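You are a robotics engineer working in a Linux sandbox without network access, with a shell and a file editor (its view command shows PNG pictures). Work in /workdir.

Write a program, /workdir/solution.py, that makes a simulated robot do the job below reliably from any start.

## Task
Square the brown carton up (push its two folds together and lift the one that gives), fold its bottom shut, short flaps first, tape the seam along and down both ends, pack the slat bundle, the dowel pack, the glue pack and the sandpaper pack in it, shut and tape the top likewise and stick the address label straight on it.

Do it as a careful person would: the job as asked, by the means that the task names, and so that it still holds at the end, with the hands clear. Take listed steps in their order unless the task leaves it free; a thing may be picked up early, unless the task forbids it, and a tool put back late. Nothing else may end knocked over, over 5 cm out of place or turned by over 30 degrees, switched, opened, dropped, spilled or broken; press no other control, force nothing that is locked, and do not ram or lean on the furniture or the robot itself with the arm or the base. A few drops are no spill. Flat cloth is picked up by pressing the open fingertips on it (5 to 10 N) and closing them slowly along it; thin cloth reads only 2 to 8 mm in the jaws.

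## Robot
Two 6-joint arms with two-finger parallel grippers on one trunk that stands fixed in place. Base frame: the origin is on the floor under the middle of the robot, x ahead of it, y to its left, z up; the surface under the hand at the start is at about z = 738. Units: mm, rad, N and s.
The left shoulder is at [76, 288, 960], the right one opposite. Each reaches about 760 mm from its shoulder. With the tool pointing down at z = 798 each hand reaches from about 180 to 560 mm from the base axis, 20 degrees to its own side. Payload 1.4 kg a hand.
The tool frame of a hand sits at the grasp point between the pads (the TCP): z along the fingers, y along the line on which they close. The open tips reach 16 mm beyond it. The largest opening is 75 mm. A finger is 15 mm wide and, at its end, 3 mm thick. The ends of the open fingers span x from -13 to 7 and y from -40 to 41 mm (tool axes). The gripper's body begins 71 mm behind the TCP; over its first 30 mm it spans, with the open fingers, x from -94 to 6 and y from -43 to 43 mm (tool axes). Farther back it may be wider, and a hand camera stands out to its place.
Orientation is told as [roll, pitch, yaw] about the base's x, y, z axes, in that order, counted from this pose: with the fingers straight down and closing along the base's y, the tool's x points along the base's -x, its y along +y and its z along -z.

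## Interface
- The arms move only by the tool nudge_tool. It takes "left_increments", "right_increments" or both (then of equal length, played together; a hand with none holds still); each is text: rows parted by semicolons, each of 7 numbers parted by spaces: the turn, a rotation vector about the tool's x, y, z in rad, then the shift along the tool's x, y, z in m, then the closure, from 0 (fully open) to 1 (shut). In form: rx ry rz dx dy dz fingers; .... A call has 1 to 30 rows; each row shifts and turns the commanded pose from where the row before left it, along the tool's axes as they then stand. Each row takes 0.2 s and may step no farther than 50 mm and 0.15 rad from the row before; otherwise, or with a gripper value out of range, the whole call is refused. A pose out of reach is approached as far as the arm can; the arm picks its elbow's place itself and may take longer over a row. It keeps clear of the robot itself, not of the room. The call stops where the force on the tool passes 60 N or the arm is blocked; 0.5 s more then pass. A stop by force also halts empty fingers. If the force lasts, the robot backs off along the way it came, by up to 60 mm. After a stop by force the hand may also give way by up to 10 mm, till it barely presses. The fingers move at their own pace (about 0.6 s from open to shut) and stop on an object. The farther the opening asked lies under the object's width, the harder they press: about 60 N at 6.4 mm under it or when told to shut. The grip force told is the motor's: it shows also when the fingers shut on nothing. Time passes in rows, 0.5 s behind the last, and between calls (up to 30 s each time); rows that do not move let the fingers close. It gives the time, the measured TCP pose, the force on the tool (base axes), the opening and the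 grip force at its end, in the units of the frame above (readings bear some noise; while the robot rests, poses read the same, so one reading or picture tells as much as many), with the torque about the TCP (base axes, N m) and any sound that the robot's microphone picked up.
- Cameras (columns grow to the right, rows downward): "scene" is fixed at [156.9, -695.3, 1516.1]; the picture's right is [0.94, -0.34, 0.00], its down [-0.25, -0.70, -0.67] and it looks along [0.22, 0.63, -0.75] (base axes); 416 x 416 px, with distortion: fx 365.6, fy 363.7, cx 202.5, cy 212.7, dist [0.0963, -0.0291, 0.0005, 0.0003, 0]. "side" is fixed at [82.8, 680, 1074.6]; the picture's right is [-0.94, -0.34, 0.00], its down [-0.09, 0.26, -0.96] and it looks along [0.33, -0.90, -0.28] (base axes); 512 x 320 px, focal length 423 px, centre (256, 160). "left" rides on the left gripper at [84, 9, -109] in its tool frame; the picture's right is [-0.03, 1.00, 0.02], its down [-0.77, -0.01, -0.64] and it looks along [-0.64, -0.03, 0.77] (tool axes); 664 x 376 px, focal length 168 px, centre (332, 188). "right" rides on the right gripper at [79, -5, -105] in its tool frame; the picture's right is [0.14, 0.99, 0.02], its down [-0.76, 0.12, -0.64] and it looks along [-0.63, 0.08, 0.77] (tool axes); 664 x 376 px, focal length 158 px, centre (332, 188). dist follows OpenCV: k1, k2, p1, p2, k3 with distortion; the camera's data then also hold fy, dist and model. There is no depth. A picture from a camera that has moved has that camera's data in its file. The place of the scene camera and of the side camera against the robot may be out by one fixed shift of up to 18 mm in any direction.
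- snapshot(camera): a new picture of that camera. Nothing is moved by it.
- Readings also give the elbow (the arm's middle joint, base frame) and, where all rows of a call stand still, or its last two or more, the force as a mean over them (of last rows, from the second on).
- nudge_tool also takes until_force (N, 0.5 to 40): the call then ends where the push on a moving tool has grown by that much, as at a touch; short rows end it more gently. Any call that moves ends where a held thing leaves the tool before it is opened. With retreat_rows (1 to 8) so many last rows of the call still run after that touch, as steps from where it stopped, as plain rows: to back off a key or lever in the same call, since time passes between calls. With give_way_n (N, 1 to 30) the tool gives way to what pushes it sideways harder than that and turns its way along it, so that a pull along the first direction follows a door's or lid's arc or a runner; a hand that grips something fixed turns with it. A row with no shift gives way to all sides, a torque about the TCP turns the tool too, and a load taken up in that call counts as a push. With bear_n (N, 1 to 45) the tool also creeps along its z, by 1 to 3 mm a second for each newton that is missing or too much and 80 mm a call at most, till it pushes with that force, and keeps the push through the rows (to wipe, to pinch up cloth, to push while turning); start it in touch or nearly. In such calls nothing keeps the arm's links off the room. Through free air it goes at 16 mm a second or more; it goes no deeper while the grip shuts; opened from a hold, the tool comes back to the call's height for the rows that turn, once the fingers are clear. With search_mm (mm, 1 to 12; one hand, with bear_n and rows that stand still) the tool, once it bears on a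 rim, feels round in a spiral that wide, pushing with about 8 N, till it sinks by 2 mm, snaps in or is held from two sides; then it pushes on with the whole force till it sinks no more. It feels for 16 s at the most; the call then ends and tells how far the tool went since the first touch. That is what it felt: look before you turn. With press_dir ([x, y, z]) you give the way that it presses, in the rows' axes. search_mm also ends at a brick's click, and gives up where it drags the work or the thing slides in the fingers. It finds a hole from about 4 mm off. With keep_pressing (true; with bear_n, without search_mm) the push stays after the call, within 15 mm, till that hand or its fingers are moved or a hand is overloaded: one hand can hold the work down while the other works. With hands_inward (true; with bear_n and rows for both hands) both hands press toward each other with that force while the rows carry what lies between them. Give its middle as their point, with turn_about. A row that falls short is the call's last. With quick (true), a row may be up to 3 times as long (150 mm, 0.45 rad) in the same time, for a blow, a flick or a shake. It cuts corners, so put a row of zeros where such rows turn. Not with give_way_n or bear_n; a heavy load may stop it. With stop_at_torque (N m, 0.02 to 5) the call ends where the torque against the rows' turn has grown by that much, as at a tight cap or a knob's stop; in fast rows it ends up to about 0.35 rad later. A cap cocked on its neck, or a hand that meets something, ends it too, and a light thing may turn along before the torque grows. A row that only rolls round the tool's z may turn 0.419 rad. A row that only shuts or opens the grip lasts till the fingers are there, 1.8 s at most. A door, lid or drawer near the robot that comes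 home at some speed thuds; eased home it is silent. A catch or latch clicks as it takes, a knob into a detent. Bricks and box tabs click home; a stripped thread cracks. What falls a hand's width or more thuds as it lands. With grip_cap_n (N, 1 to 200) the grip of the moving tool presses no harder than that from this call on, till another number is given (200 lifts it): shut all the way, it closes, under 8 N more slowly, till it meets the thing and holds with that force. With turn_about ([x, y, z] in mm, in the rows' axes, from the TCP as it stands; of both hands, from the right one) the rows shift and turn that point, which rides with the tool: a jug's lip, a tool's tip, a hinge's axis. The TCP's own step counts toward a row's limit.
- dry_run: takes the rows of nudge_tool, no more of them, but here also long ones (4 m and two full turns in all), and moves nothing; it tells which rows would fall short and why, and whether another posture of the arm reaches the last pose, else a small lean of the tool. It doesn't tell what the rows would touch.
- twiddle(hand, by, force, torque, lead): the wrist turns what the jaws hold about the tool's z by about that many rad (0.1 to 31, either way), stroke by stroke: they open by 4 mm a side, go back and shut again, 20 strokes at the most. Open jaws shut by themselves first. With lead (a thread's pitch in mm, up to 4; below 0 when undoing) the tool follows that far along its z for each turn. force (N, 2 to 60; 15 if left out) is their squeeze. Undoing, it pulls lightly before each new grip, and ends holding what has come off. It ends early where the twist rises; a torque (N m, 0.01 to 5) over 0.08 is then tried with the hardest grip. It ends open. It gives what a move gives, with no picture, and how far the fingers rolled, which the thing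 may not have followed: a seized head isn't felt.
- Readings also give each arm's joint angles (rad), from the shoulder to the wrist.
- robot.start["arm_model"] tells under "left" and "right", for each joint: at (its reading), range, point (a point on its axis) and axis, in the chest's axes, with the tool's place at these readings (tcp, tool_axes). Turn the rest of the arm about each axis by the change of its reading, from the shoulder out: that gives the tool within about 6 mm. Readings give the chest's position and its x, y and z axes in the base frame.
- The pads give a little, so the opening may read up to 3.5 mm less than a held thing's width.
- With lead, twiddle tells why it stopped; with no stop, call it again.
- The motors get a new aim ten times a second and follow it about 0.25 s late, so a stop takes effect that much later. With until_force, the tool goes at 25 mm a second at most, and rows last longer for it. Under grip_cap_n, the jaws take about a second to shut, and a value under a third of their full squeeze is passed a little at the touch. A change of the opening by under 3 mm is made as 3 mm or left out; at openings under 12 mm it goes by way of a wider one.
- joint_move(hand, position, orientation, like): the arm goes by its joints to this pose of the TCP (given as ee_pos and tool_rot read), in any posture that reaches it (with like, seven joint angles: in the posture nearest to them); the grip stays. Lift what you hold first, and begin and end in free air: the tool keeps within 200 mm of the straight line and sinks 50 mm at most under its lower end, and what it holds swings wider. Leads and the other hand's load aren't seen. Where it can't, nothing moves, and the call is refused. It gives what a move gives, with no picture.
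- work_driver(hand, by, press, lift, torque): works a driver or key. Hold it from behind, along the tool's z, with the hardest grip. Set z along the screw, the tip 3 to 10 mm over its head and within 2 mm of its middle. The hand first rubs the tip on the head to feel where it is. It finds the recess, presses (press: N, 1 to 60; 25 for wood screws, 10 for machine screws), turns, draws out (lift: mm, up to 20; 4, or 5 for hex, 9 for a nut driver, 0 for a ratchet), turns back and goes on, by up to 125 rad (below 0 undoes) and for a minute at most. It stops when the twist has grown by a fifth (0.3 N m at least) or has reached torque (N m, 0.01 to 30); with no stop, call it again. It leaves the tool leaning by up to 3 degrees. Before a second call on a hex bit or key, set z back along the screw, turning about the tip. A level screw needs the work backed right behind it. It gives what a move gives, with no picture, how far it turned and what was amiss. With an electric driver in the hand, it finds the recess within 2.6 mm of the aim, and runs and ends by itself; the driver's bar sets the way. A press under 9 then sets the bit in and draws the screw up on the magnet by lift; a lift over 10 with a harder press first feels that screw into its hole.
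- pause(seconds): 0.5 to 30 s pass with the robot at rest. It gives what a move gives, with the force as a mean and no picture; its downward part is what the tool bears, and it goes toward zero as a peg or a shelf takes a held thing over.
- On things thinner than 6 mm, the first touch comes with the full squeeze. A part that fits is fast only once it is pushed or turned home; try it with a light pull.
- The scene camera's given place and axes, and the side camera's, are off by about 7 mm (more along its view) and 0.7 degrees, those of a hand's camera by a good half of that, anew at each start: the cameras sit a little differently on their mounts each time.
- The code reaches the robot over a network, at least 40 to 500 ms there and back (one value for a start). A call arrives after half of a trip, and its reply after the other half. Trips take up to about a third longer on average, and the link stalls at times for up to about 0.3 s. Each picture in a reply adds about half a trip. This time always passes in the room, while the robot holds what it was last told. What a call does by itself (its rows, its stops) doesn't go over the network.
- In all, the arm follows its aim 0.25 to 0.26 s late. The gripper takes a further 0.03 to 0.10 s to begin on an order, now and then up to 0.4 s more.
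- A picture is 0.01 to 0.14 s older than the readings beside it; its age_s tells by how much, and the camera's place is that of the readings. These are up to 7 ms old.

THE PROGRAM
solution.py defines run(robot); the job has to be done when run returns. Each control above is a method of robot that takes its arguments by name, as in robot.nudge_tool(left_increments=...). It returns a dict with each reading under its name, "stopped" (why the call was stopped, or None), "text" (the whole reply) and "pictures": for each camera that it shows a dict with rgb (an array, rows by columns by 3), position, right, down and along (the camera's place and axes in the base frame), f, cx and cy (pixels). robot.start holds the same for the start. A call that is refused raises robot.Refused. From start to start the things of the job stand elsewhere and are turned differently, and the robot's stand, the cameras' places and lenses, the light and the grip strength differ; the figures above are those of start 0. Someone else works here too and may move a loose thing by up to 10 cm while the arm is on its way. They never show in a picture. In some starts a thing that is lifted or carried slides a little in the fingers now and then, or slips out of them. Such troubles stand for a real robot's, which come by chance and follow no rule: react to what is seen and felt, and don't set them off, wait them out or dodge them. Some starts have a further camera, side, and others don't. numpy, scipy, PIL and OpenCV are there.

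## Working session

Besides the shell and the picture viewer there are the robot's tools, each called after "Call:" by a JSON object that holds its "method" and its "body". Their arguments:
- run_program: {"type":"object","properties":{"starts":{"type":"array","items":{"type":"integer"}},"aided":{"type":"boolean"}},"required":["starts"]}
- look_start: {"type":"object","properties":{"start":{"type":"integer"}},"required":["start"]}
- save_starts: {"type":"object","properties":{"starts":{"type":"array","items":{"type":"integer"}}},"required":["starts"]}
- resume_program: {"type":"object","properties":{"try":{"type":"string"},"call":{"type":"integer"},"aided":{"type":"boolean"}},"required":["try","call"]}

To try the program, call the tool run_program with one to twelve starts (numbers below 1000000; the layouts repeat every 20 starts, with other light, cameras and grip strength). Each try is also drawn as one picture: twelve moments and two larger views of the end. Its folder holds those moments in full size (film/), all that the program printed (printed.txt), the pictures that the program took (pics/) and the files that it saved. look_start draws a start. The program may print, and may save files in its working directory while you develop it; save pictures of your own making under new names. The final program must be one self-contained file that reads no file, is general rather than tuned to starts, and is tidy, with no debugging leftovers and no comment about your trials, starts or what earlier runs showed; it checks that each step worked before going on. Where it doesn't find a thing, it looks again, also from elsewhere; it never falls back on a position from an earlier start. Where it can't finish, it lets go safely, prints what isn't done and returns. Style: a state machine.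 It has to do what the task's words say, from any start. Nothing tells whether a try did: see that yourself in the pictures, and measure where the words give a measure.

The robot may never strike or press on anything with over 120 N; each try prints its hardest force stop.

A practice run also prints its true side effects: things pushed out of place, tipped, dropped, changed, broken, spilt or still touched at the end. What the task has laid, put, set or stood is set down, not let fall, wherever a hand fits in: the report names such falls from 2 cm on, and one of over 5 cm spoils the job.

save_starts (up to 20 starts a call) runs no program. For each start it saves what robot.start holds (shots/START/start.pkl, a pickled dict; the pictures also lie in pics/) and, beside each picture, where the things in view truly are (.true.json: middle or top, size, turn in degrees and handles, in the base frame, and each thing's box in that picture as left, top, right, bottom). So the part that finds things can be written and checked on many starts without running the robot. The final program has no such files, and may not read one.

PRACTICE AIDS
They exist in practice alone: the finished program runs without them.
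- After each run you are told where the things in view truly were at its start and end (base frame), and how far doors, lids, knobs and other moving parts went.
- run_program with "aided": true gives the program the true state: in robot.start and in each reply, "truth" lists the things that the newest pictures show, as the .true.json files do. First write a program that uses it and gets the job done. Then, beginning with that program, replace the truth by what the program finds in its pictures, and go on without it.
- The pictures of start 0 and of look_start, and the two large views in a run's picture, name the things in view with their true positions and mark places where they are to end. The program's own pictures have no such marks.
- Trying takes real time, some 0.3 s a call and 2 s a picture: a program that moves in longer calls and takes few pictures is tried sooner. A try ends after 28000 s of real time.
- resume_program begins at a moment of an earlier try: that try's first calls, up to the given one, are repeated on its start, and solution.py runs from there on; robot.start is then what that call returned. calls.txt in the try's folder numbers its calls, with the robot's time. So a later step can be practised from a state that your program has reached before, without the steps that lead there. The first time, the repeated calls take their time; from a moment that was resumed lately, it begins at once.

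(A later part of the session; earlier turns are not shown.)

```bash
cd /workdir/dev; sed -n 253,553p job.py
```

```text
        if self.carton.shear > rad(62):
            raise Trouble("the carton hasn't opened")

    def push_over(self):
        """Takes the lying carton's upper fold between open fingers, and holds it far past square so that it springs back to square."""
        arms = self.arms
        foot_of = lambda carton: carton.place() @ placed(122 - 87 * math.sin(carton.shear), 0, 3)
        tilted = lambda tilt: foot[:3, :3] @ aim((math.sin(rad(tilt)), 0, -math.cos(rad(tilt))), -EY)

        def straddling(angle, force=0.0, out=0.0):
            fold = apply(foot @ about(1, -rad(angle)), (172, 0, -3))
            between_tips = foot[:3, :3] @ (out - 20 - 29 / math.tan(rad(max(angle, 55))), 0, out / 7 - 15)
            return self.touching("right", tilted(-35), fold + between_tips, -force * EZ)

        stopping = lambda out, up: self.touching("left", tilted(48), apply(foot, (-248 - out, 0, up)))
        foot, first = foot_of(self.carton), 90 - math.degrees(self.carton.shear)
        arms.grip("left", 0)
        arms.grip("right", 50)
        self.go({"right": drawn_back(straddling(first, out=22), 60), "left": stopping(20, 45)})
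        self.glance()
        foot = foot_of(self.carton)
        arms.move({"left": [stopping(15, 4), stopping(0, -1)]}, step=15)
        arms.move({"right": [drawn_back(straddling(first, out=22), back) for back in (60, 0)]
                   + [straddling(angle) for angle in np.linspace(first, 116, 10)] + [straddling(116, 7)]}, step=15)
        arms.move({"left": [stopping(40, 15), stopping(130, 55)]}, step=20)
        arms.move({"right": [straddling(angle, 7) for angle in np.linspace(116, 137, 5)]})
        arms.wait(7)
        arms.move({"right": [straddling(angle) for angle in np.linspace(135, 80, 12)] + [drawn_back(straddling(80), 60)]})
        self.carton = self.carton.moved(foot @ placed(-107, 0, 0))._replace(shear=rad(10))

    def stand_up(self):
        """Takes the carton by a long flap and stands it at its place, with the end in work up."""
        goal, lying = self.places["work"], bool(self.carton.pitch)
        if not lying and apart(self.carton.place(), goal) < 30:
            return self.pack if self.end_in_work() == "top" else self.fold_short
        tries, jaws = [], 60 if lying else 40
        for share in (1.0, 0.7, 0.4):
            place = blend(self.carton.place() @ placed(0, -50 * self.carton.pitch, 0), goal, share)
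            for side in LONG[:1] if lying else LONG:
                stages, flaps = self.carton_way(side, place, 6)
                options = Options(self.pinch_way(flaps, FLAP_GRIPS[side][:, None]), [jaws] * 2 + [4] * 5 + [30] * 2, touching=0)
                scenes = [self.around() + [(T, half + 8) for T, half in stage.boxes([side])] for stage in stages[:1] + stages + stages[-1:]]
                tries += [(rate(h, options, scenes).max(), h, side, place, options, scenes) for h in HANDS]
            score, hand, side, place, options, scenes = max(tries, key=lambda t: t[0])
            if score >= 15:
                break
        if lying and score < 12 and apart(self.carton.place(), self.places["facing"]) > 20:
            self.slide_carton(self.places["facing"])
            return self.stand_up
        options = options._replace(liking=-np.abs(FLAP_GRIPS[side][:, 1, 3]) / (12 if lying else 30))
        grip = FLAP_GRIPS[side][self.plan({hand: options}, scenes, "move the carton")[hand]]
        way = lambda: self.pinch_way(self.carton_way(side, place, 16)[1], grip)
        path = self.pinch(hand, way, jaws)
        self.arms.move({hand: path[2:-1]}, step=14)
        self.carton = self.carton.moved(place)._replace(pitch=0.0)
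        self.release(hand)
        self.inspect()
        return self.stand_up

    def carton_way(self, side, place, count):
        """The carton on its way to stand at a place, and the poses of the flap that it is taken by."""
        carton, stages, flaps = self.carton, [], []
        for s in np.linspace(0, 1, count):
            stages.append(carton.moved(blend(carton.place(), place, s))._replace(pitch=carton.pitch * (1 - s)))
            bend, lift = (-rad(28) * (1 - s) ** 0.7, 5 * math.sin(math.pi * s)) if carton.pitch else (0, 0)
            flaps.append(shifted(stages[-1].hinge(side, carton.angle(side) + bend), lift * EZ))
        edge = (0, 0, FLAP - 10)
        at_rest = shifted(flaps[0], apply(carton.hinge(side, carton.angle(side)), edge) - apply(flaps[0], edge))
        return stages[:1] + stages, np.array([at_rest] + flaps)

    @staticmethod
    def pinch_way(flaps, grips):
        """The hand's poses while it holds a flap, with its approach before them and its retreat after."""
        poses = flaps @ grips
        return np.concatenate([drawn_back(poses[..., :1, :, :]), poses, drawn_back(poses[..., -1:, :, :])], -3)

    def pinch(self, hand, way, opening):
        """Takes hold of a flap at the start of a way, which is worked out anew after a last look."""
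        self.arms.grip(hand, opening)
        self.go({hand: way()[0]})
        self.glance()
        path = way()
        self.arms.move({hand: path[:2]}, step=12)
        self.arms.grip(hand, 0)
        if not 1.2 < self.arms.width(hand) < 9:
            raise Trouble("the flap isn't between the fingers")
        return path

    def release(self, hand):
        self.arms.grip(hand, 30)
        self.arms.move({hand: drawn_back(self.arms.aimed[hand])})

    # ------------------------------------------------------------ folding
    def fold_short(self):
        """Over-folds the short flaps as far as there is room in the carton, so that they stay down."""
        carton = self.carton
        least = math.degrees(min(carton.flap0, carton.flap2))
        if least > (48 if self.packed else 78) or max(carton.flap1, carton.flap3) > rad(20):
            return self.fold_long
        if least > 48:
            self.overfold(152 - 5 * int(self.setbacks["fold_short"]))
        else:
            self.fold_one(END, 102)
        self.inspect()
        return self.stand_up

    def fold_long(self):
        if min(self.carton.flap1, self.carton.flap3) > rad(42):
            return self.ready_gun
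        self.fold_one(BROAD, 92)
        self.inspect()
        return self.fold_long if apart(self.carton.place(), self.places["work"]) < 45 else self.stand_up

    def fold_one(self, sides, deepest):
        """Breaks the crease of one of two opposite flaps. Once both are broken, pushes the higher one down."""
        stiff = sorted(side for side in sides.values() if self.carton.angle(side) < rad(14))
        if stiff:
            self.crease(stiff)
        else:
            self.push_flap(sides, min(HANDS, key=lambda h: self.carton.angle(sides[h])), deepest)

    def flap_point(self, side, step):
        return apply(self.carton.hinge(side, rad(step[0])), (5 + step[2], 0, step[1]))

    def approach_flaps(self, sides, strokes):
        """Takes the fingertips to the start of a stroke each, on opposite sides. Gives a hand's poses from one step to another."""
        stages = [self.carton] * len(BACKING)
        for h, side in sides.items():
            stages = [stage.folded([side], max(rad(step[0]), stage.angle(side))) for stage, step in zip(stages, strokes[h])]
        turns = self.plan_touch({h: [self.flap_point(sides[h], step) for step in strokes[h]] for h in HANDS},
                                [self.around() + stage.boxes() for stage in stages], "fold the flaps")

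        def poses(h, first, last, count):
            return [self.touching(h, turns[h], self.flap_point(sides[h], step), -step[3] * self.carton.hinge(sides[h], rad(step[0]))[:3, 0])
                    for step in np.linspace(first, last, count + 1)[1:]]

        self.go({h: poses(h, strokes[h][0], strokes[h][0], 1)[0] for h in HANDS})
        self.glance()
        return poses

    def push_flap(self, sides, hand, deepest):
        """Pushes a flap down, square to its face and as hard as it takes, while the other hand backs the carton."""
        arms, backer = self.arms, OTHER[hand]
        strokes = {hand: stroke(self.carton.angle(sides[hand]), deepest, 60, 0), backer: BACKING}
        poses = self.approach_flaps(sides, strokes)
        arms.move({h: poses(h, *strokes[h][:2], 3) for h in HANDS}, step=12)
        hinge, steps = self.carton.hinge(sides[hand]), {h: strokes[h][1] for h in HANDS}
        angle, force, slid = steps[hand][0], 2.0, np.zeros(3)
        for _ in range(9):
            goal = min(angle + 17, deepest)
            before, steps = steps, {hand: (goal, 62, 0, force), backer: (*BACKING[1][:3], 0.5 + 0.8 * force * max(math.cos(rad(goal)), 0))}
            arms.move({h: shifted(np.array(poses(h, before[h], steps[h], 3)), slid * (h == hand)) for h in HANDS}, step=12)
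            slid = hinge[:3, 0] * np.clip((arms.tip(backer) - self.flap_point(sides[backer], BACKING[1])) @ hinge[:3, 0], -25, 0)
            out, _, up = apply(inverse(hinge), arms.tip(hand) - slid)
            angle = math.degrees(math.atan2(-out, up)) + 4
            LOG("     push %.0f F%.1f -> %.0f r%.0f slid %.0f" % (goal, force, angle, math.hypot(out, up), np.linalg.norm(slid)))
            force = np.clip(force + 0.8 + (goal - angle) / 7, 1, 12)
            if angle > deepest - 6:
                break
        arms.wait(5)
        arms.move({h: poses(h, steps[h], strokes[h][4], 9) + poses(h, *strokes[h][4:], 2) for h in HANDS}, step=12)
        self.carton = self.carton.folded([sides[hand]], rad(strokes[hand][-1][0]))

    def overfold(self, deepest):
        """Pushes both short flaps far into the carton at once."""
        strokes = {h: stroke(self.carton.angle(END[h]), deepest, 44, 5) for h in HANDS}
        poses = self.approach_flaps(END, strokes)
        for legs, seconds in (((0, 1, 2), 6), ((3, 4), 0.5)):
            self.arms.move({h: [T for k in legs for T in poses(h, *strokes[h][k:k + 2], (3, 3, 13, 9, 2)[k])] for h in HANDS}, step=12)
            self.arms.wait(seconds)
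        self.carton = self.carton.folded(SHORT, rad(0.6 * deepest))

    def crease(self, sides):
        """Bends one of these flaps over between the fingers. The other hand keeps short flaps that stand up out of its way."""
        arms, carton = self.arms, self.carton
        holding = min(carton.flap0, carton.flap2) < rad(84) and tuple(sides) == LONG
        lying = frame((0, 0, 0), turn(EY, rad(47)) @ DOWN) @ placed(52, 0, 26)
        holds = np.array([placed(0, aside, -6) @ about(2, rad(heading + flip)) @ about(0, rad(roll)) @ lying for aside in (0, -25, 25)
                          for heading in (0, -12, 12) for flip in (0, 180) for roll in (0, -15, 15)])
        tries = []
        for last in (75, 60, 48, 40):
            for side, hand in itertools.product(sides, HANDS):
                angles = np.linspace(carton.angle(side), rad(last), 5)
                stages = [carton.folded(SHORT if side in LONG else [], SQUARE).folded([side], angle) for angle in np.r_[angles[0], angles, 0.55 * angles[-1]]]
                scenes = [self.around() + stage.boxes([side]) for stage in stages]
                options = {hand: Options(self.pinch_way(carton.hinge(side, np.r_[angles, 0.55 * angles[-1]]), FLAP_GRIPS[side][:, None])[:, [*range(6), 7]],
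                                         [40] * 2 + [4] * 4 + [30], touching=0)}
                if holding:
                    hold_path = [shifted(top_of(carton) @ holds, up * EZ) for up in (0, 0, 0, 0, 130, 130, 130)]
                    options[OTHER[hand]] = Options(np.stack(hold_path, 1), liking=-np.abs(holds[:, 1, :3]) @ (6, 0, 6))
                    scenes = [self.around() + stage.boxes([side, *SHORT]) for stage in stages]
                tries.append((choose(options, scenes)[0], last, side, hand, options, scenes))
            if max(t[0] for t in tries) >= 14:
                break
        _, last, side, hand, options, scenes = max(tries, key=lambda t: t[0])
        ways = self.plan(options, scenes, "crease a flap")
        grip, holder = FLAP_GRIPS[side][ways[hand]], OTHER[hand]

        def bend(first, last, force=5.0):
            flaps = self.carton.hinge(side, np.radians(np.linspace(first, last, 2 + int(abs(last - first) / 4))))
            arms.move({hand: [leaning(hand, flap @ grip, -force * EZ, torque=-0.04 * force * flap[:3, 1]) for flap in flaps]})

        if holding:
            arms.grip(holder, 0)
            self.go({holder: options[holder].poses[ways[holder], -1], hand: options[hand].poses[ways[hand], 0]})
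        self.pinch(hand, lambda: self.pinch_way(self.carton.hinge(side, vec(self.carton.angle(side))), grip), 40)
        if holding:
            hold = top_of(self.carton) @ holds[ways[holder]]
            arms.move({holder: [shifted(hold, 60 * EZ), leaning(holder, hold, -4 * EZ, (-52, 0, -26))]}, step=12)
        bend(math.degrees(self.carton.angle(side)), last / 2)
        if holding:
            arms.move({holder: [hold, shifted(hold, 130 * EZ)]}, step=20)
        bend(last / 2, last)
        arms.wait(3)
        bend(last, 0.55 * last, 0)
        self.carton = self.carton.folded([side], rad(0.55 * last)).folded(SHORT if holding else [], rad(86))
        self.release(hand)

    # ------------------------------------------------------------ taping
    def ready_gun(self):
        """Turns the gun on the table till the hand can take it the way round that taping needs."""
        if apart(self.carton.place(), self.places["work"]) >= 45:
            return self.stand_up
        gun = self.things["tape gun"]
        self.examine(gun)
        scene = self.scene(gun)
        ready = lambda poses: rate("right", Options(shifted(poses[:, None] @ TAPING_GRIP, vec(0, 110)[:, None] * EZ), 40), [scene] * 2)
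        if ready(gun.pose[None])[0] >= 12:
            return self.tape
        goals = shifted(gun.pose @ about(2, np.radians(range(-130, 131, 10))),
                        vec(*itertools.product(range(-160, 161, 40), range(-160, 161, 40), [0]))[:, None]).reshape(-1, 4, 4)
        goals = goals[self.is_free(gun, goals, self.work_zones(), 25)]
        self.shift_gun(goals[ready(goals) >= 24])
        return self.ready_gun

    def shift_gun(self, goals):
        """Moves the gun close over the table to the nearest of these goals that it can get to."""
        gun = self.things["tape gun"]
        grips = np.vstack([GUN_GRIPS, [TAPING_GRIP]])
        ways = np.array([[blend(gun.pose, goal, s) for s in np.linspace(0, 1, 9)] for goal in goals]).reshape(-1, 9, 4, 4)
        cost = np.array([apart(gun.pose, goal) / 25 for goal in goals]) + 15 * ~self.is_free(gun, ways[:, 1:-1], margin=8).all(1)
        if not len(goals):
            raise Trouble("there is no room to turn the tape gun")
        options = self.carry_options(gun, grips, grips[:, 0, 3] / 6 - 40 * np.abs(grips[:, 1, 2]) - cost[:, None], goals, 55)["right"]
        goal, grip = divmod(self.plan({"right": options}, [self.scene(gun)] * 4, "move the tape gun")["right"], len(grips))
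        rise = 15 if self.is_free(gun, ways[goal, 1:-1], margin=8).all() else 100
        self.pick(gun, "right", grips[grip], rise)
        self.gun_home = gun.pose if self.gun_home is None else self.gun_home
        self.arms.move({"right": shifted(ways[goal] @ self.held["right"][1], rise * EZ)}, step=15)
        self.put_down("right", goals[goal], rise)

    def tape(self):
        """Runs a strip up the right end and along the seam to past its middle, while the left hand holds the flaps down."""
        arms, gun = self.arms, self.things["tape gun"]
        shut = lambda: self.carton.folded(range(4), SQUARE)
        way = self.plan(taping_options(self.carton), [self.around(gun) + shut().boxes()] * 5, "tape the seam")["left"]
        holding = lambda: taping_options(self.carton)["left"].poses[way, 0]
        self.pick(gun, "right", TAPING_GRIP, 110)
        self.gun_home = gun.pose if self.gun_home is None else self.gun_home
        grip = self.held["right"][1]
        arms.grip("left", WIDEST)
        self.go({"right": gun_poses(self.carton, [(180, -20, 45)], grip)[0], "left": shifted(holding(), 80 * EZ)})
        self.glance()
        hold, spring = holding(), 0 if self.is_shut() else 6
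        arms.move({"left": [shifted(hold, 65 * EZ)] + [leaning("left", hold, -force * EZ, TIP) for force in (spring, 14)]}, step=12)
        if abs(arms.tip("left")[2] - top_of(self.carton)[2, 3]) > 20:
            raise Trouble("the fingers don't hold the flaps down")
        self.carton = shut()
        self.glance()
        top, roller, trim = top_of(self.carton), (inverse(grip) @ ROLLER)[:3, 3], np.zeros(3)
        for row in UP_THE_WALL + ALONG_THE_TOP:
            pose, push = shifted(gun_poses(self.carton, [row], grip)[0], top[:3, :3] @ trim), top[:3, :3] @ (row[3], 0, row[4])
            arms.move({"right": leaning("right", pose, push, roller), "left": leaning("left", hold, push * (-0.8, -0.8, 0) - 14 * EZ, TIP)}, step=10)
            miss = apply(inverse(top) @ arms.pose("right"), roller) - (row[0], 0, row[1])
            trim = np.clip((miss[0] if row[3] and row[1] < -20 else trim[0], trim[1] - 0.6 * miss[1], miss[2] if row[4] else trim[2]),
                           (-9, -20, -9), (6, 20, 6))
            LOG("     roll", row[:2], apply(inverse(top) @ arms.pose("right"), roller), trim, apply(inverse(top), arms.tip("left")))
            if row[4] and miss[2] < -18:
                arms.move({"right": [shifted(arms.pose("right"), top[:3, :3] @ (12, 0, up)) for up in (0, 70)]}, step=10)
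                break
        arms.move({"left": [hold, shifted(hold, 70 * EZ)]})
        self.go({"right": shifted(gun.pose @ grip, 110 * EZ)})
        self.put_down("right", gun.pose)
        return self.check_tape

    def is_shut(self):
        return min(self.carton.flap1, self.carton.flap3) > rad(80)

    def check_tape(self):
        """Looks for tape from the middle of the seam to down the right end; it is redder than the card beside it."""
        self.inspect()
        if not self.is_shut():
            return self.fold_long
        top, eyes = top_of(self.carton), []
        way, aside = np.meshgrid((10, 30, 50, 70, 90, 110, 138, 158), (-10, -5, 0, 5, 10, -50, -42, 42, 50))
        seen = taped = np.zeros(way.shape[1], bool)
        while len(eyes) < 3 and not taped.all():
            self.take_view("right", apply(top, (100, 0, -15)), (230, 340), unlike=eyes, facing=top[:3, 0])
            view = self.arms.look("right")
            pixels = view.project(apply(top, np.stack([np.minimum(way, 124), aside, np.minimum(124 - way, 0)], -1)))
            redness, shown = view.colours(pixels) @ (1, 0, -1), view.shows(pixels).all(0)
```

```bash
cd /workdir/dev; cat bench.py
```

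```text
# ---------------------------------------------------------------- what is known of the bench, and skills for working at it
HOME = vec(-0.3, 0.0, 1.5, 1.2, 1.7, -0.2)
ASIDE = vec(-0.9, 0.0, 1.6, 1.2, 2.2, -0.2)
SURVEY = [HOME, (0.1, 0.5, 1.9, 1.3, 0.9, 1.1), (-0.5, 0.2, 2.2, 0.3, 1.1, 1.9), (0.1, 0.2, 2.3, -0.2, 1.3, 1.9),
          (0.5, 0.5, 1.4, 1.4, 2.1, 1.1), (-0.7, -0.1, 1.7, 1.3, 1.8, -0.4), (0.3, 0.6, 1.7, 1.1, 2.5, -1.6),
          (0.0, 0.2, 2.3, 1.0, 2.4, -1.8), (0.7, 0.1, 2.2, 1.4, 1.6, -1.8)]
HEADINGS = {"tape gun": range(-90, 91, 10), "flat carton": range(-132, -47, 6), "label": range(-40, 41, 10),
            "leaflet": range(-21, 22, 3)}
GUN_BALLS = vec((-140, -17, 0, 18), (-110, -17, 0, 18), (-80, -17, 0, 18), (140, -49, 14, 15), (140, -49, -14, 15),
                (128, -20, 16, 10), (128, -20, -16, 10), (100, -25, -12, 17),
                *[(35 + 30 * math.cos(a), 9 + 30 * math.sin(a), 0, 29) for a in np.radians(range(0, 360, 60))])
GUN_WEIGHT, GUN_CENTRE = 4.5, vec(15, -5, 0)
GRAIN_DEPTH = 1.0                       # mm by which the table's grain seems to lie under its top
NEAR = 18.0                             # mm by which a thing may be off its expected place without a new plan


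def balls_in_hand(thing, grip):
    """Balls that cover a held thing, in tool axes."""
    if thing.name == "tape gun":
        balls = GUN_BALLS
    else:
        (length, width), radius = thing.half[:2] - thing.half[2], thing.half[2]
        balls = vec(*[(x, y, 0, radius) for x in np.linspace(-length, length, 5) for y in (-width, width)])
    return np.column_stack([apply(inverse(grip), balls[:, :3]), balls[:, 3]])


def pack_grips(pack):
    """Tool poses in a pack's axes that take it by its width, and how much each is liked."""
    grips, liking = [], []
    alongs = (0, -20, 20, -38, 38) if pack.half[0] > 80 else (0,)
    for along, pitch, roll, flip in itertools.product(alongs, (0, -15, 15, 30, 42, -30), (0, -12, 12), (0, 1)):
        R = placed(along, 0, 0, math.pi * flip) @ about(0, rad(roll)) @ about(1, -rad(pitch)) @ frame((0, 0, 0), DOWN)
        lowest = apply(R, [(x, y, 16) for x in (-13, 7) for y in (-35, 35)])[:, 2].min()
        grips.append(shifted(R, -2 * R[:3, 0] * EX + EZ * (max(5 - pack.half[2], pack.half[2] - 24) - lowest)))
        liking.append(-abs(pitch) / 8 - abs(roll) - abs(along) / 8)
    return np.array(grips), np.array(liking)


def pinches(half_width, depth):
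    """Tool poses that pinch a sheet near its edge (x is the sheet's normal, z points over the edge)."""
    grips = []
    for slant, along, flip in itertools.product(np.radians(range(-90, 91, 15)), np.linspace(-half_width, half_width, 7), (1, -1)):
        fingers = vec(0, -math.sin(slant), -math.cos(slant))
        grip = frame((0, along, depth), aim(fingers, flip * np.cross(EX, fingers)))
        body = np.column_stack([apply(grip, HAND_BALLS[:, :3]), HAND_BALLS[:, 3]])
        if gap_to_box(body, frame((0, 0, depth - 100)), vec(0, half_width + 15, 114)).min() > 3:
            grips.append(grip)
    return np.array(grips)


def above(hand, T, rise):
    """Tool poses over these. High up, the arm gets there only with the fingers leaning outward."""
    foot = placed(*np.moveaxis(T[..., :3, 3], -1, 0), np.arctan2(T[..., 1, 3] - 300 * SIDE[hand], T[..., 0, 3] - 60))
    along_jaws = rise * EZ - min(rise, 115) * T[..., 2:3, 1] * T[..., :3, 1]
    return shifted(foot @ about(1, -rad(max(rise - 115, 0) / 6)) @ inverse(foot) @ T, along_jaws)


def drawn_back(T, distance=55):
    return T @ placed(0, 0, -distance)


class Bench:
    def __init__(self, robot):
        self.arms = Arms(robot)
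        self.table, self.floor = None, 740.0
        self.things, self.packed, self.lost = {}, [], []
        self.carton = self.last_seen = None
        self.clarity = 0.55             # how well the carton has fitted its pictures of late
        self.held = {}                  # hand: the thing and the tool's pose in its axes

    # ------------------------------------------------------------ room to move
    def around(self, *without):
        """Boxes for the table, the walls behind and beside it, and the things on it but the carton."""
        skipped = [*without, *self.packed, *(thing for thing, _ in self.held.values())]
        boxes = [(self.table, TABLE_HALF * (3, 3, 1)), (self.table @ frame(TABLE_HALF * (2, 0, 0)), TABLE_HALF * (1, 3, 20)),
                 (self.table @ frame(TABLE_HALF * (0, -2.05, 0)), TABLE_HALF * (3, 1, 20))]
        return boxes + [box for thing in self.things.values() if thing not in skipped for box in thing.boxes()]

    def scene(self, *without):
        return self.around(*without) + self.carton.boxes()

    def on_table(self, points, margin=0.0):
        return covered(points, [(self.table, TABLE_HALF)], -margin)

    def plan(self, options, scenes, purpose):
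        """The way for each hand that works. A hand that doesn't is taken out of the other's way."""
        score, ways = choose(options, scenes)
        if score < ENOUGH:
            raise Trouble(f"there is no room to {purpose}")
        for hand, way in ways.items():
            if OTHER[hand] not in ways:
                q = np.vstack([self.arms.joints(hand), joints_for(hand, options[hand].poses[way])[0]])
                self.make_way(OTHER[hand], arm_balls(hand, np.linspace(q[:-1], q[1:], 3).reshape(-1, 6), 40).reshape(1, -1, 4),
                              scenes[len(scenes) // 2] + scenes[-1])
        return ways

    def handiest(self, options, scenes):
        return max(options, key=lambda h: rate(h, options[h], scenes).max())

    def make_way(self, hand, balls, boxes):
        own = self.arms.balls(hand)
        if (gap_between(own, balls)[0] < 70 or gap_to_boxes(own, boxes)[0] < 30) and not len(self.arms.carried[hand]):
            self.take_view(hand, self.carton.pose()[:3, 3], avoid=balls, boxes=boxes)

    def go(self, goals):
        """Takes the hands to free poses, one after the other."""
        arms = self.arms
        room = {h: arm_balls(h, joints_for(h, T)[0], arms.width(h), arms.carried[h]) for h, T in goals.items()}
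        gap = lambda h: gap_between(room[h], arms.balls(OTHER[h]))[0]
        order = sorted(goals, key=gap, reverse=True)
        if gap(order[0]) < 15 or not arms.route(order[0], goals[order[0]], self.scene()):
            arms.travel(OTHER[order[0]], tool_pose(OTHER[order[0]], ASIDE), self.scene())
        for hand in order:
            arms.travel(hand, goals[hand], self.scene())

    def back_off(self, hand):
        """Draws a hand away from whatever it is close to."""
        T = self.arms.pose(hand)
        ways = np.array([unit(d) for d in itertools.product((-1, 0, 1), (-1, 0, 1), (0, 1, 3)) if any(d)] + [-T[:3, 2]])
        poses = shifted(T, ways[:, None] * vec(20, 40, 60)[:, None])
        q, margin = joints_for(hand, poses)
        balls = arm_balls(hand, q.reshape(-1, 6), self.arms.width(hand), self.arms.carried[hand])
        gaps = np.min([gap_to_self(hand, balls), gap_between(balls, self.arms.balls(OTHER[hand])),
                       gap_to_boxes(balls, self.scene())], 0).reshape(-1, 3)
        merit = np.minimum(gaps, 30).sum(1) - 15 * ways @ T[:3, 2] + 2000 * np.minimum(margin.min(1) - 0.04, 0)
        self.arms.move({hand: [T, poses[merit.argmax(), -1]]}, step=15)

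    # ------------------------------------------------------------ looking
    def take_stock(self, views):
        """Learns the arms' errors, the table and where everything lies from views of the whole table."""
        errors, height, _ = calibrate(views, self.arms.errors, self.floor, [match_marks], (20, 20, 8, 8, 3, 3, 1.5, 1.5, 1, 1))
        errors, height, _ = calibrate(views, errors, height, [match_grain], (6, 3, 2, 1, 1, 1))
        flat = self.find_all(views, find_table(views, height), ["tape gun", "flat carton"])["flat carton"]
        for tolerances in ((4, 2, 1, 1), (1, 0.5, 0.5, 0.5)):
            errors, height, share = calibrate(views, errors, height, [match_marks, match_grain], tolerances, flat.boxes())
        if share < 0.4:
            raise Trouble("the views of the table don't agree")
        height += GRAIN_DEPTH
        self.table, self.floor = find_table(views, height), height
        self.things = self.find_all(views, self.table, KINDS)
        self.arms.errors = errors
        self.arms.aimed = {h: self.arms.pose(h) for h in HANDS}
        self.carton = self.last_seen = Carton(0, 0, height, 0, SQUARE, rad(88)).moved(self.things.pop("flat carton").pose)

    @staticmethod
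    def find_all(views, table, names):
        """Finds the things one by one; of the packs, which are much alike, always the clearest first."""
        found, (ahead, aside, _) = {}, apply(inverse(table), MAP).transpose(2, 0, 1)
        while len(found) < len(names):
            waiting = [Thing(name) for name in names if name not in found]
            sightings = [(thing, thing.search(views, table, [box for other in found.values() for box in other.boxes()],
                                              {"leaflet": ahead > 0, "label": aside < 150}.get(thing.name, True),
                                              yaw_of(table) + np.radians(HEADINGS.get(thing.name, range(0, 180, 12)))))
                         for thing in (waiting if waiting[0].name in PACKS else waiting[:1])]
            thing, sighting = max(sightings, key=lambda s: s[1][2])
            thing.pose, thing.half, thing.clarity = sighting
            if thing.clarity < 0.1:
                raise Trouble(f"the {thing.name} isn't found")
            found[thing.name] = thing
        return found

    def take_view(self, hand, target, distances=(290, 400), avoid=None, boxes=(), unlike=(), facing=EZ):
        """Takes a hand to where its camera sees the target's face, from another side than the cameras at unlike."""
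        poses = viewpoints(target, distances)
        scores, q = rate(hand, Options(poses[:, None], self.arms.width(hand), touching=0), [self.around()]), joints_for(hand, poses)[0]
        poses, q = poses[scores >= 20], q[scores >= 20]
        if not len(q):
            raise Trouble(f"the {hand} camera can't get a view")
        balls, sights = arm_balls(hand, q, self.arms.width(hand)), (poses @ CAMERA)[:, :3, 3] - target
        others = [self.arms.balls(OTHER[hand])] + ([] if avoid is None else [avoid])
        gap = np.min([gap_between(balls, b) - 35 for b in others] + [gap_to_boxes(balls, [*self.scene(), *boxes])], 0)
        merit = np.minimum(gap, 40) - 2 * np.abs(q - self.arms.joints(hand)).max(1) + np.minimum(SIDE[hand] * poses[:, 1, 3] - 100, 0) / 12
        sights /= np.linalg.norm(sights, axis=1, keepdims=True)
        merit += 80 * np.minimum(sights @ facing, 0.5)
        for eye in unlike:
            merit -= 20 * np.maximum(sights @ unit(eye - target), 0.3)
        self.arms.travel(hand, poses[merit.argmax()] if gap[merit.argmax()] > 5 else tool_pose(hand, ASIDE), self.scene())

    def views_of(self, target, hands, distances=(290, 400), views=()):
        """These views and one more from each of the hands, each from another side."""
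        views = list(views)
        for hand in hands:
            if not len(self.arms.carried[hand]):
                self.take_view(hand, target, distances, unlike=[view.pose[:3, 3] for view in views])
                views.append(self.arms.look(hand))
        return views

    def see_carton(self, views, reach=10, tries=0, least=0.55):
        guesses = [self.carton]
        if reach > 100:
            guesses += [self.carton._replace(pitch=pitch, yaw=self.carton.yaw + rad(turned), shear=0.0)
                        for pitch, turned in ((0.0, 0), (0.0, 90), (SQUARE, 0), (SQUARE, 180))]
        fits = [guess.fit(views, reach, tries) for guess in guesses]
        if tries:
            fits.append(self.last_seen.fit(views, reach, tries // 2))
        carton, fit = max(fits, key=lambda found: found[1] + 0.04 * (found is fits[0]))
        NOTE.append("q%.2f" % fit)
        if fit < least * self.clarity:
            return False
        self.carton = self.last_seen = carton
        self.clarity = np.clip(0.7 * self.clarity + 0.3 * fit, 0.4, 0.7)
        return True

    def inspect(self):
        """Looks the carton over from two sides, and from more, and farther afield, if that leaves doubt."""
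        views = []
        for distances, *search in (((290, 400), 30, 8, 0.75), ((330, 460), 80, 30, 0.65), ((380, 520), 130, 25, 0.5)):
            views = self.views_of(self.carton.pose()[:3, 3], HANDS, distances, views)
            if self.see_carton(views, *search):
                return
        raise Trouble("the carton isn't found")

    def glance(self):
        """Looks at the carton from where the hands are, just before they touch it."""
        before = self.carton.pose()
        if not self.see_carton([self.arms.look(h) for h in HANDS]) or apart(before, self.carton.pose()) > NEAR:
            raise Moved("the carton has moved")

    def see_thing(self, thing, views, reach):
        others = [box for other in self.things.values() if other is not thing for box in other.boxes()] + [self.footprint(self.carton)]
        yaws = yaw_of(thing.pose) + np.radians(range(-84, 85, 12) if thing.name in PACKS else range(-50, 51, 10))
        pose, half, fit = thing.fit(views, self.floor, *thing.pose[:2, 3], yaw_of(thing.pose))
        if fit < 0.7 * thing.clarity:
            pose, half, fit = thing.search(views, self.table, others, np.linalg.norm(MAP[..., :2] - thing.pose[:2, 3], axis=-1) < reach, yaws)
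        NOTE.append("fit %.2f/%.2f" % (fit, thing.clarity))
        if fit > 0.55 * thing.clarity:
            thing.pose, thing.half = pose, half
        return fit > 0.55 * thing.clarity

    def examine(self, thing):
        """Finds a thing again from close by, or else from farther off."""
        hand, views = "left" if thing.pose[1, 3] > 0 else "right", []
        for distances, reach in (((200, 330), 130), ((300, 450), 250), ((350, 520), 700)):
            views = self.views_of(thing.pose[:3, 3], [hand] * 2, distances, views)
            if self.see_thing(thing, views, reach):
                return
        raise Trouble(f"the {thing.name} isn't found")

    def check_on(self, thing, hand):
        """Looks at a thing from over it, just before the hand touches it."""
        before = thing.pose
        if not self.see_thing(thing, [self.arms.look(hand)], 130) or apart(before, thing.pose) > NEAR:
            thing.pose = before
            self.examine(thing)
            raise Moved(f"the {thing.name} has moved")

    @staticmethod
    def footprint(carton, margin=0.0):
        lying = carton.pitch > 1
        return carton.place(), vec(124 + 87 * abs(math.sin(carton.shear)), 136 if lying else 89, 0) + margin

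    # ------------------------------------------------------------ pushing with the fingertips
    def plan_touch(self, points, scenes, purpose, turns=None):
        """How to turn the shut hands so that their fingertips can go through these points."""
        turns = turns or {h: TURNS for h in points}
        ways = self.plan({h: Options(tips_at(points[h], turns[h])) for h in points}, scenes, purpose)
        for hand in points:
            self.arms.grip(hand, 0)
        return {h: turns[h][way] for h, way in ways.items()}

    @staticmethod
    def touching(hand, R, point, force=(0, 0, 0), tip=TIP):
        return leaning(hand, frame(point - R @ tip, R), force, tip)

    @staticmethod
    def shove_options(start, goal, contacts, steepness):
        """For fingertips that push a thing along; a contact is a point of its side and the way out from there."""
        stages = [(start, 22, 50), (start, 18, 0), (blend(start, goal, 0.5), 8, 0), (goal, 8, 0), (goal, 22, 50)]
        options = {}
        for h, (point, out) in contacts.items():
            turns = TURNS[(TURNS[:, 2, 2] < -steepness) & ((TURNS[:, :, 2] @ stages[2][0][:3, :3] @ out < 0.45) | (len(contacts) == 1))]
            options[h] = Options(tips_at([apply(T, point + gap * out + up * EZ) for T, gap, up in stages], turns), liking=-10 * turns[:, 2, 2])
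        return options, [stage[0] for stage in stages]

    def feel_table(self, poses):
        """Lowers the fingertips to the table; poses gives each hand's pose at a height. Tells the heights at which they touch."""
        heights = {h: -9.0 for h in HANDS}
        for _ in range(2):
            self.arms.move({h: poses(h, heights[h] - 2) for h in HANDS}, step=10, rows=2)
            heights = {h: self.arms.tip(h)[2] - self.floor for h in HANDS}
        if max(heights.values()) > 12:
            raise Trouble("the fingers have come down on something")
        return heights

    def shove(self, start, goal, contacts, steepness, clamp, scene_at, check):
        """Pushes a thing along with fingertips. With a clamping force they go right down to the table."""
        options, stages = self.shove_options(start, goal, contacts, steepness)
        ways = self.plan(options, [scene_at(T) for T in stages], "push it along")

        def pose(hand, T, gap, up=0.0, force=0.0):
            point, out = contacts[hand]
            tip = apply(T, point + gap * out + (up + table[hand]) * EZ)
            return self.touching(hand, options[hand].poses[ways[hand], 0, :3, :3], tip, -force * T[:3, :3] @ out)

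        table = {h: 0.0 for h in HANDS}
        for hand in contacts:
            self.arms.grip(hand, 0)
        self.go({h: pose(h, start, 22, 50) for h in contacts})
        start = check()
        self.arms.move({h: pose(h, start, 18, 25) for h in contacts}, step=10)
        if clamp:
            table = self.feel_table(lambda h, up: pose(h, start, 18, up))
        way = [blend(start, goal, s) for s in np.linspace(0, 1 + 8 / apart(start, goal), 12)]
        for steps in ([(start, 18), (start, 3), *[(T, 3, 0, clamp) for T in way]], [(goal, 3), (goal, 18), (goal, 22, 50)]):
            self.arms.move({h: [pose(h, *step) for step in steps] for h in contacts}, step=10)

    def slide_carton(self, goal):
        """Slides the lying carton between two fingertips at its folds, or turns the shut one by its walls."""
        carton, start = self.carton, self.carton.place()
        if carton.pitch:
            fold = 204 if carton.shear > 1 else 124
            choices = [{h: (vec(-SIDE[h] * fold, ahead, 0.5), -SIDE[h] * EX) for h in HANDS} for ahead in (0, 35, -35, 70, -70, 100, 115)]
        else:
            way, height = np.sign(wrap(yaw_of(goal) - carton.yaw)), top_of(carton)[2, 3] - self.floor - 25
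            choices = [{h: (s * SIDE[h] * point + height * EZ, s * SIDE[h] * out) for h in HANDS} for s in (1, -1)
                       for point, out in ((vec(-80 * way, 89, 0), EY), (vec(124, 55 * way, 0), EX))]
        scene_at = lambda T: self.around() + carton.moved(T).boxes()

        def rating(place, contacts):
            options, stages = self.shove_options(start, place, contacts, 0.7)
            return min(choose(options, [scene_at(T) for T in stages])[0], 20)

        def check():
            self.glance()
            return self.carton.place()

        tries = []
        for place in (goal, blend(start, goal, 0.6), shifted(start, (goal - start)[:3, 3] * 0.4), blend(start, goal, 0.3)):
            tries += [(rating(place, contacts), place, contacts) for contacts in choices]
            score, place, contacts = max(tries, key=lambda t: t[0])
            if score >= 12:
                break
        self.shove(start, place, contacts, 0.7, 4.0 if carton.pitch else 0.0, scene_at, check)
        self.carton = self.carton.moved(place)
        self.inspect()

    # ------------------------------------------------------------ picking up and putting down
    def carry_options(self, thing, grips, liking, goals, rise):
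        """For each hand, every grip with every goal: over the thing, at it, over the goal and at that."""
        last = (goals[:, None] @ grips).reshape(-1, 4, 4)
        first, liking = np.tile(thing.pose @ grips, (len(goals), 1, 1)), np.broadcast_to(liking, (len(goals), len(grips))).ravel()
        return {h: Options(np.stack([above(h, first, 55), first, above(h, last, rise), last], 1), self.jaws_for(thing) - 8, liking=liking)
                for h in HANDS}

    @staticmethod
    def width_of(thing):
        return 2 * (GUN_HANDLE[1] if thing.name == "tape gun" else thing.half)[1]

    def jaws_for(self, thing):
        return min(self.width_of(thing) + 26, WIDEST)

    def holds(self, hand):
        return hand in self.held and abs(self.arms.width(hand) - self.width_of(self.held[hand][0])) < 10

    def pick(self, thing, hand, grip, rise):
        arms = self.arms
        arms.grip(hand, self.jaws_for(thing))
        self.go({hand: shifted(thing.pose @ grip, 55 * EZ)})
        self.check_on(thing, hand)
        arms.move({hand: [shifted(thing.pose @ grip, up * EZ) for up in (45, 0)]}, step=12)
        arms.grip(hand, 0, 200 if thing.name == "tape gun" else 22)
        grip = inverse(thing.pose) @ blend(thing.pose @ grip, arms.pose(hand), 0.5)
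        self.held[hand], arms.carried[hand] = (thing, grip), balls_in_hand(thing, grip)
        if thing.name == "tape gun":
            arms.weight[hand] = GUN_WEIGHT, apply(inverse(grip), GUN_CENTRE)
        if self.holds(hand):
            arms.move({hand: shifted(thing.pose @ grip, rise * EZ)}, step=12)
        if not self.holds(hand):
            raise Trouble(f"the {thing.name} isn't in the hand")

    def put_down(self, hand, goal, rise=55):
        """Lowers the held thing, which hangs over its goal, and lets go of it."""
        arms, (thing, grip) = self.arms, self.held[hand]
        if self.holds(hand):
            arms.move({hand: [above(hand, goal @ grip, up) for up in (min(rise, 115), 10, -3)]}, step=15, rows=3)
        if not self.holds(hand):
            raise Trouble(f"the {thing.name} has slipped out")
        arms.weight[hand] = 0.0, TIP
        arms.move({hand: shifted(goal @ grip, -3 * EZ)}, rows=3)
        arms.grip(hand, min(arms.width(hand) + 14, WIDEST))
        self.forget_load(hand)
        thing.pose = goal
        arms.move({hand: [above(hand, goal @ grip, up) for up in (np.clip(rise, 55, 115), max(rise, 55))]}, step=20)

    def forget_load(self, hand):
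        del self.held[hand]
        self.arms.carried[hand], self.arms.weight[hand] = NO_BALLS, (0.0, TIP)

    def is_free(self, thing, poses, zones=(), margin=22.0):
        """Whether the thing would lie on the table at these poses, off all other things and out of the zones."""
        boxes = thing.boxes(np.eye(4))
        spread = np.stack(np.meshgrid(np.linspace(-1, 1, 5), (-1, 1), 0), -1).reshape(-1, 3)
        rim = np.vstack([apply(part, spread * half) for part, half in boxes])
        points = rim @ poses[..., :3, :3].swapaxes(-1, -2) + poses[..., None, :3, 3]
        others = [box for other in self.things.values() if other is not thing for box in other.boxes()] + [self.footprint(self.carton)]
        borne = self.on_table(points[..., len(spread) * (len(boxes) > 1):, :], margin)
        return borne.all(-1) & ~(covered(points, others, margin) | covered(points, zones)).any(-1)
```

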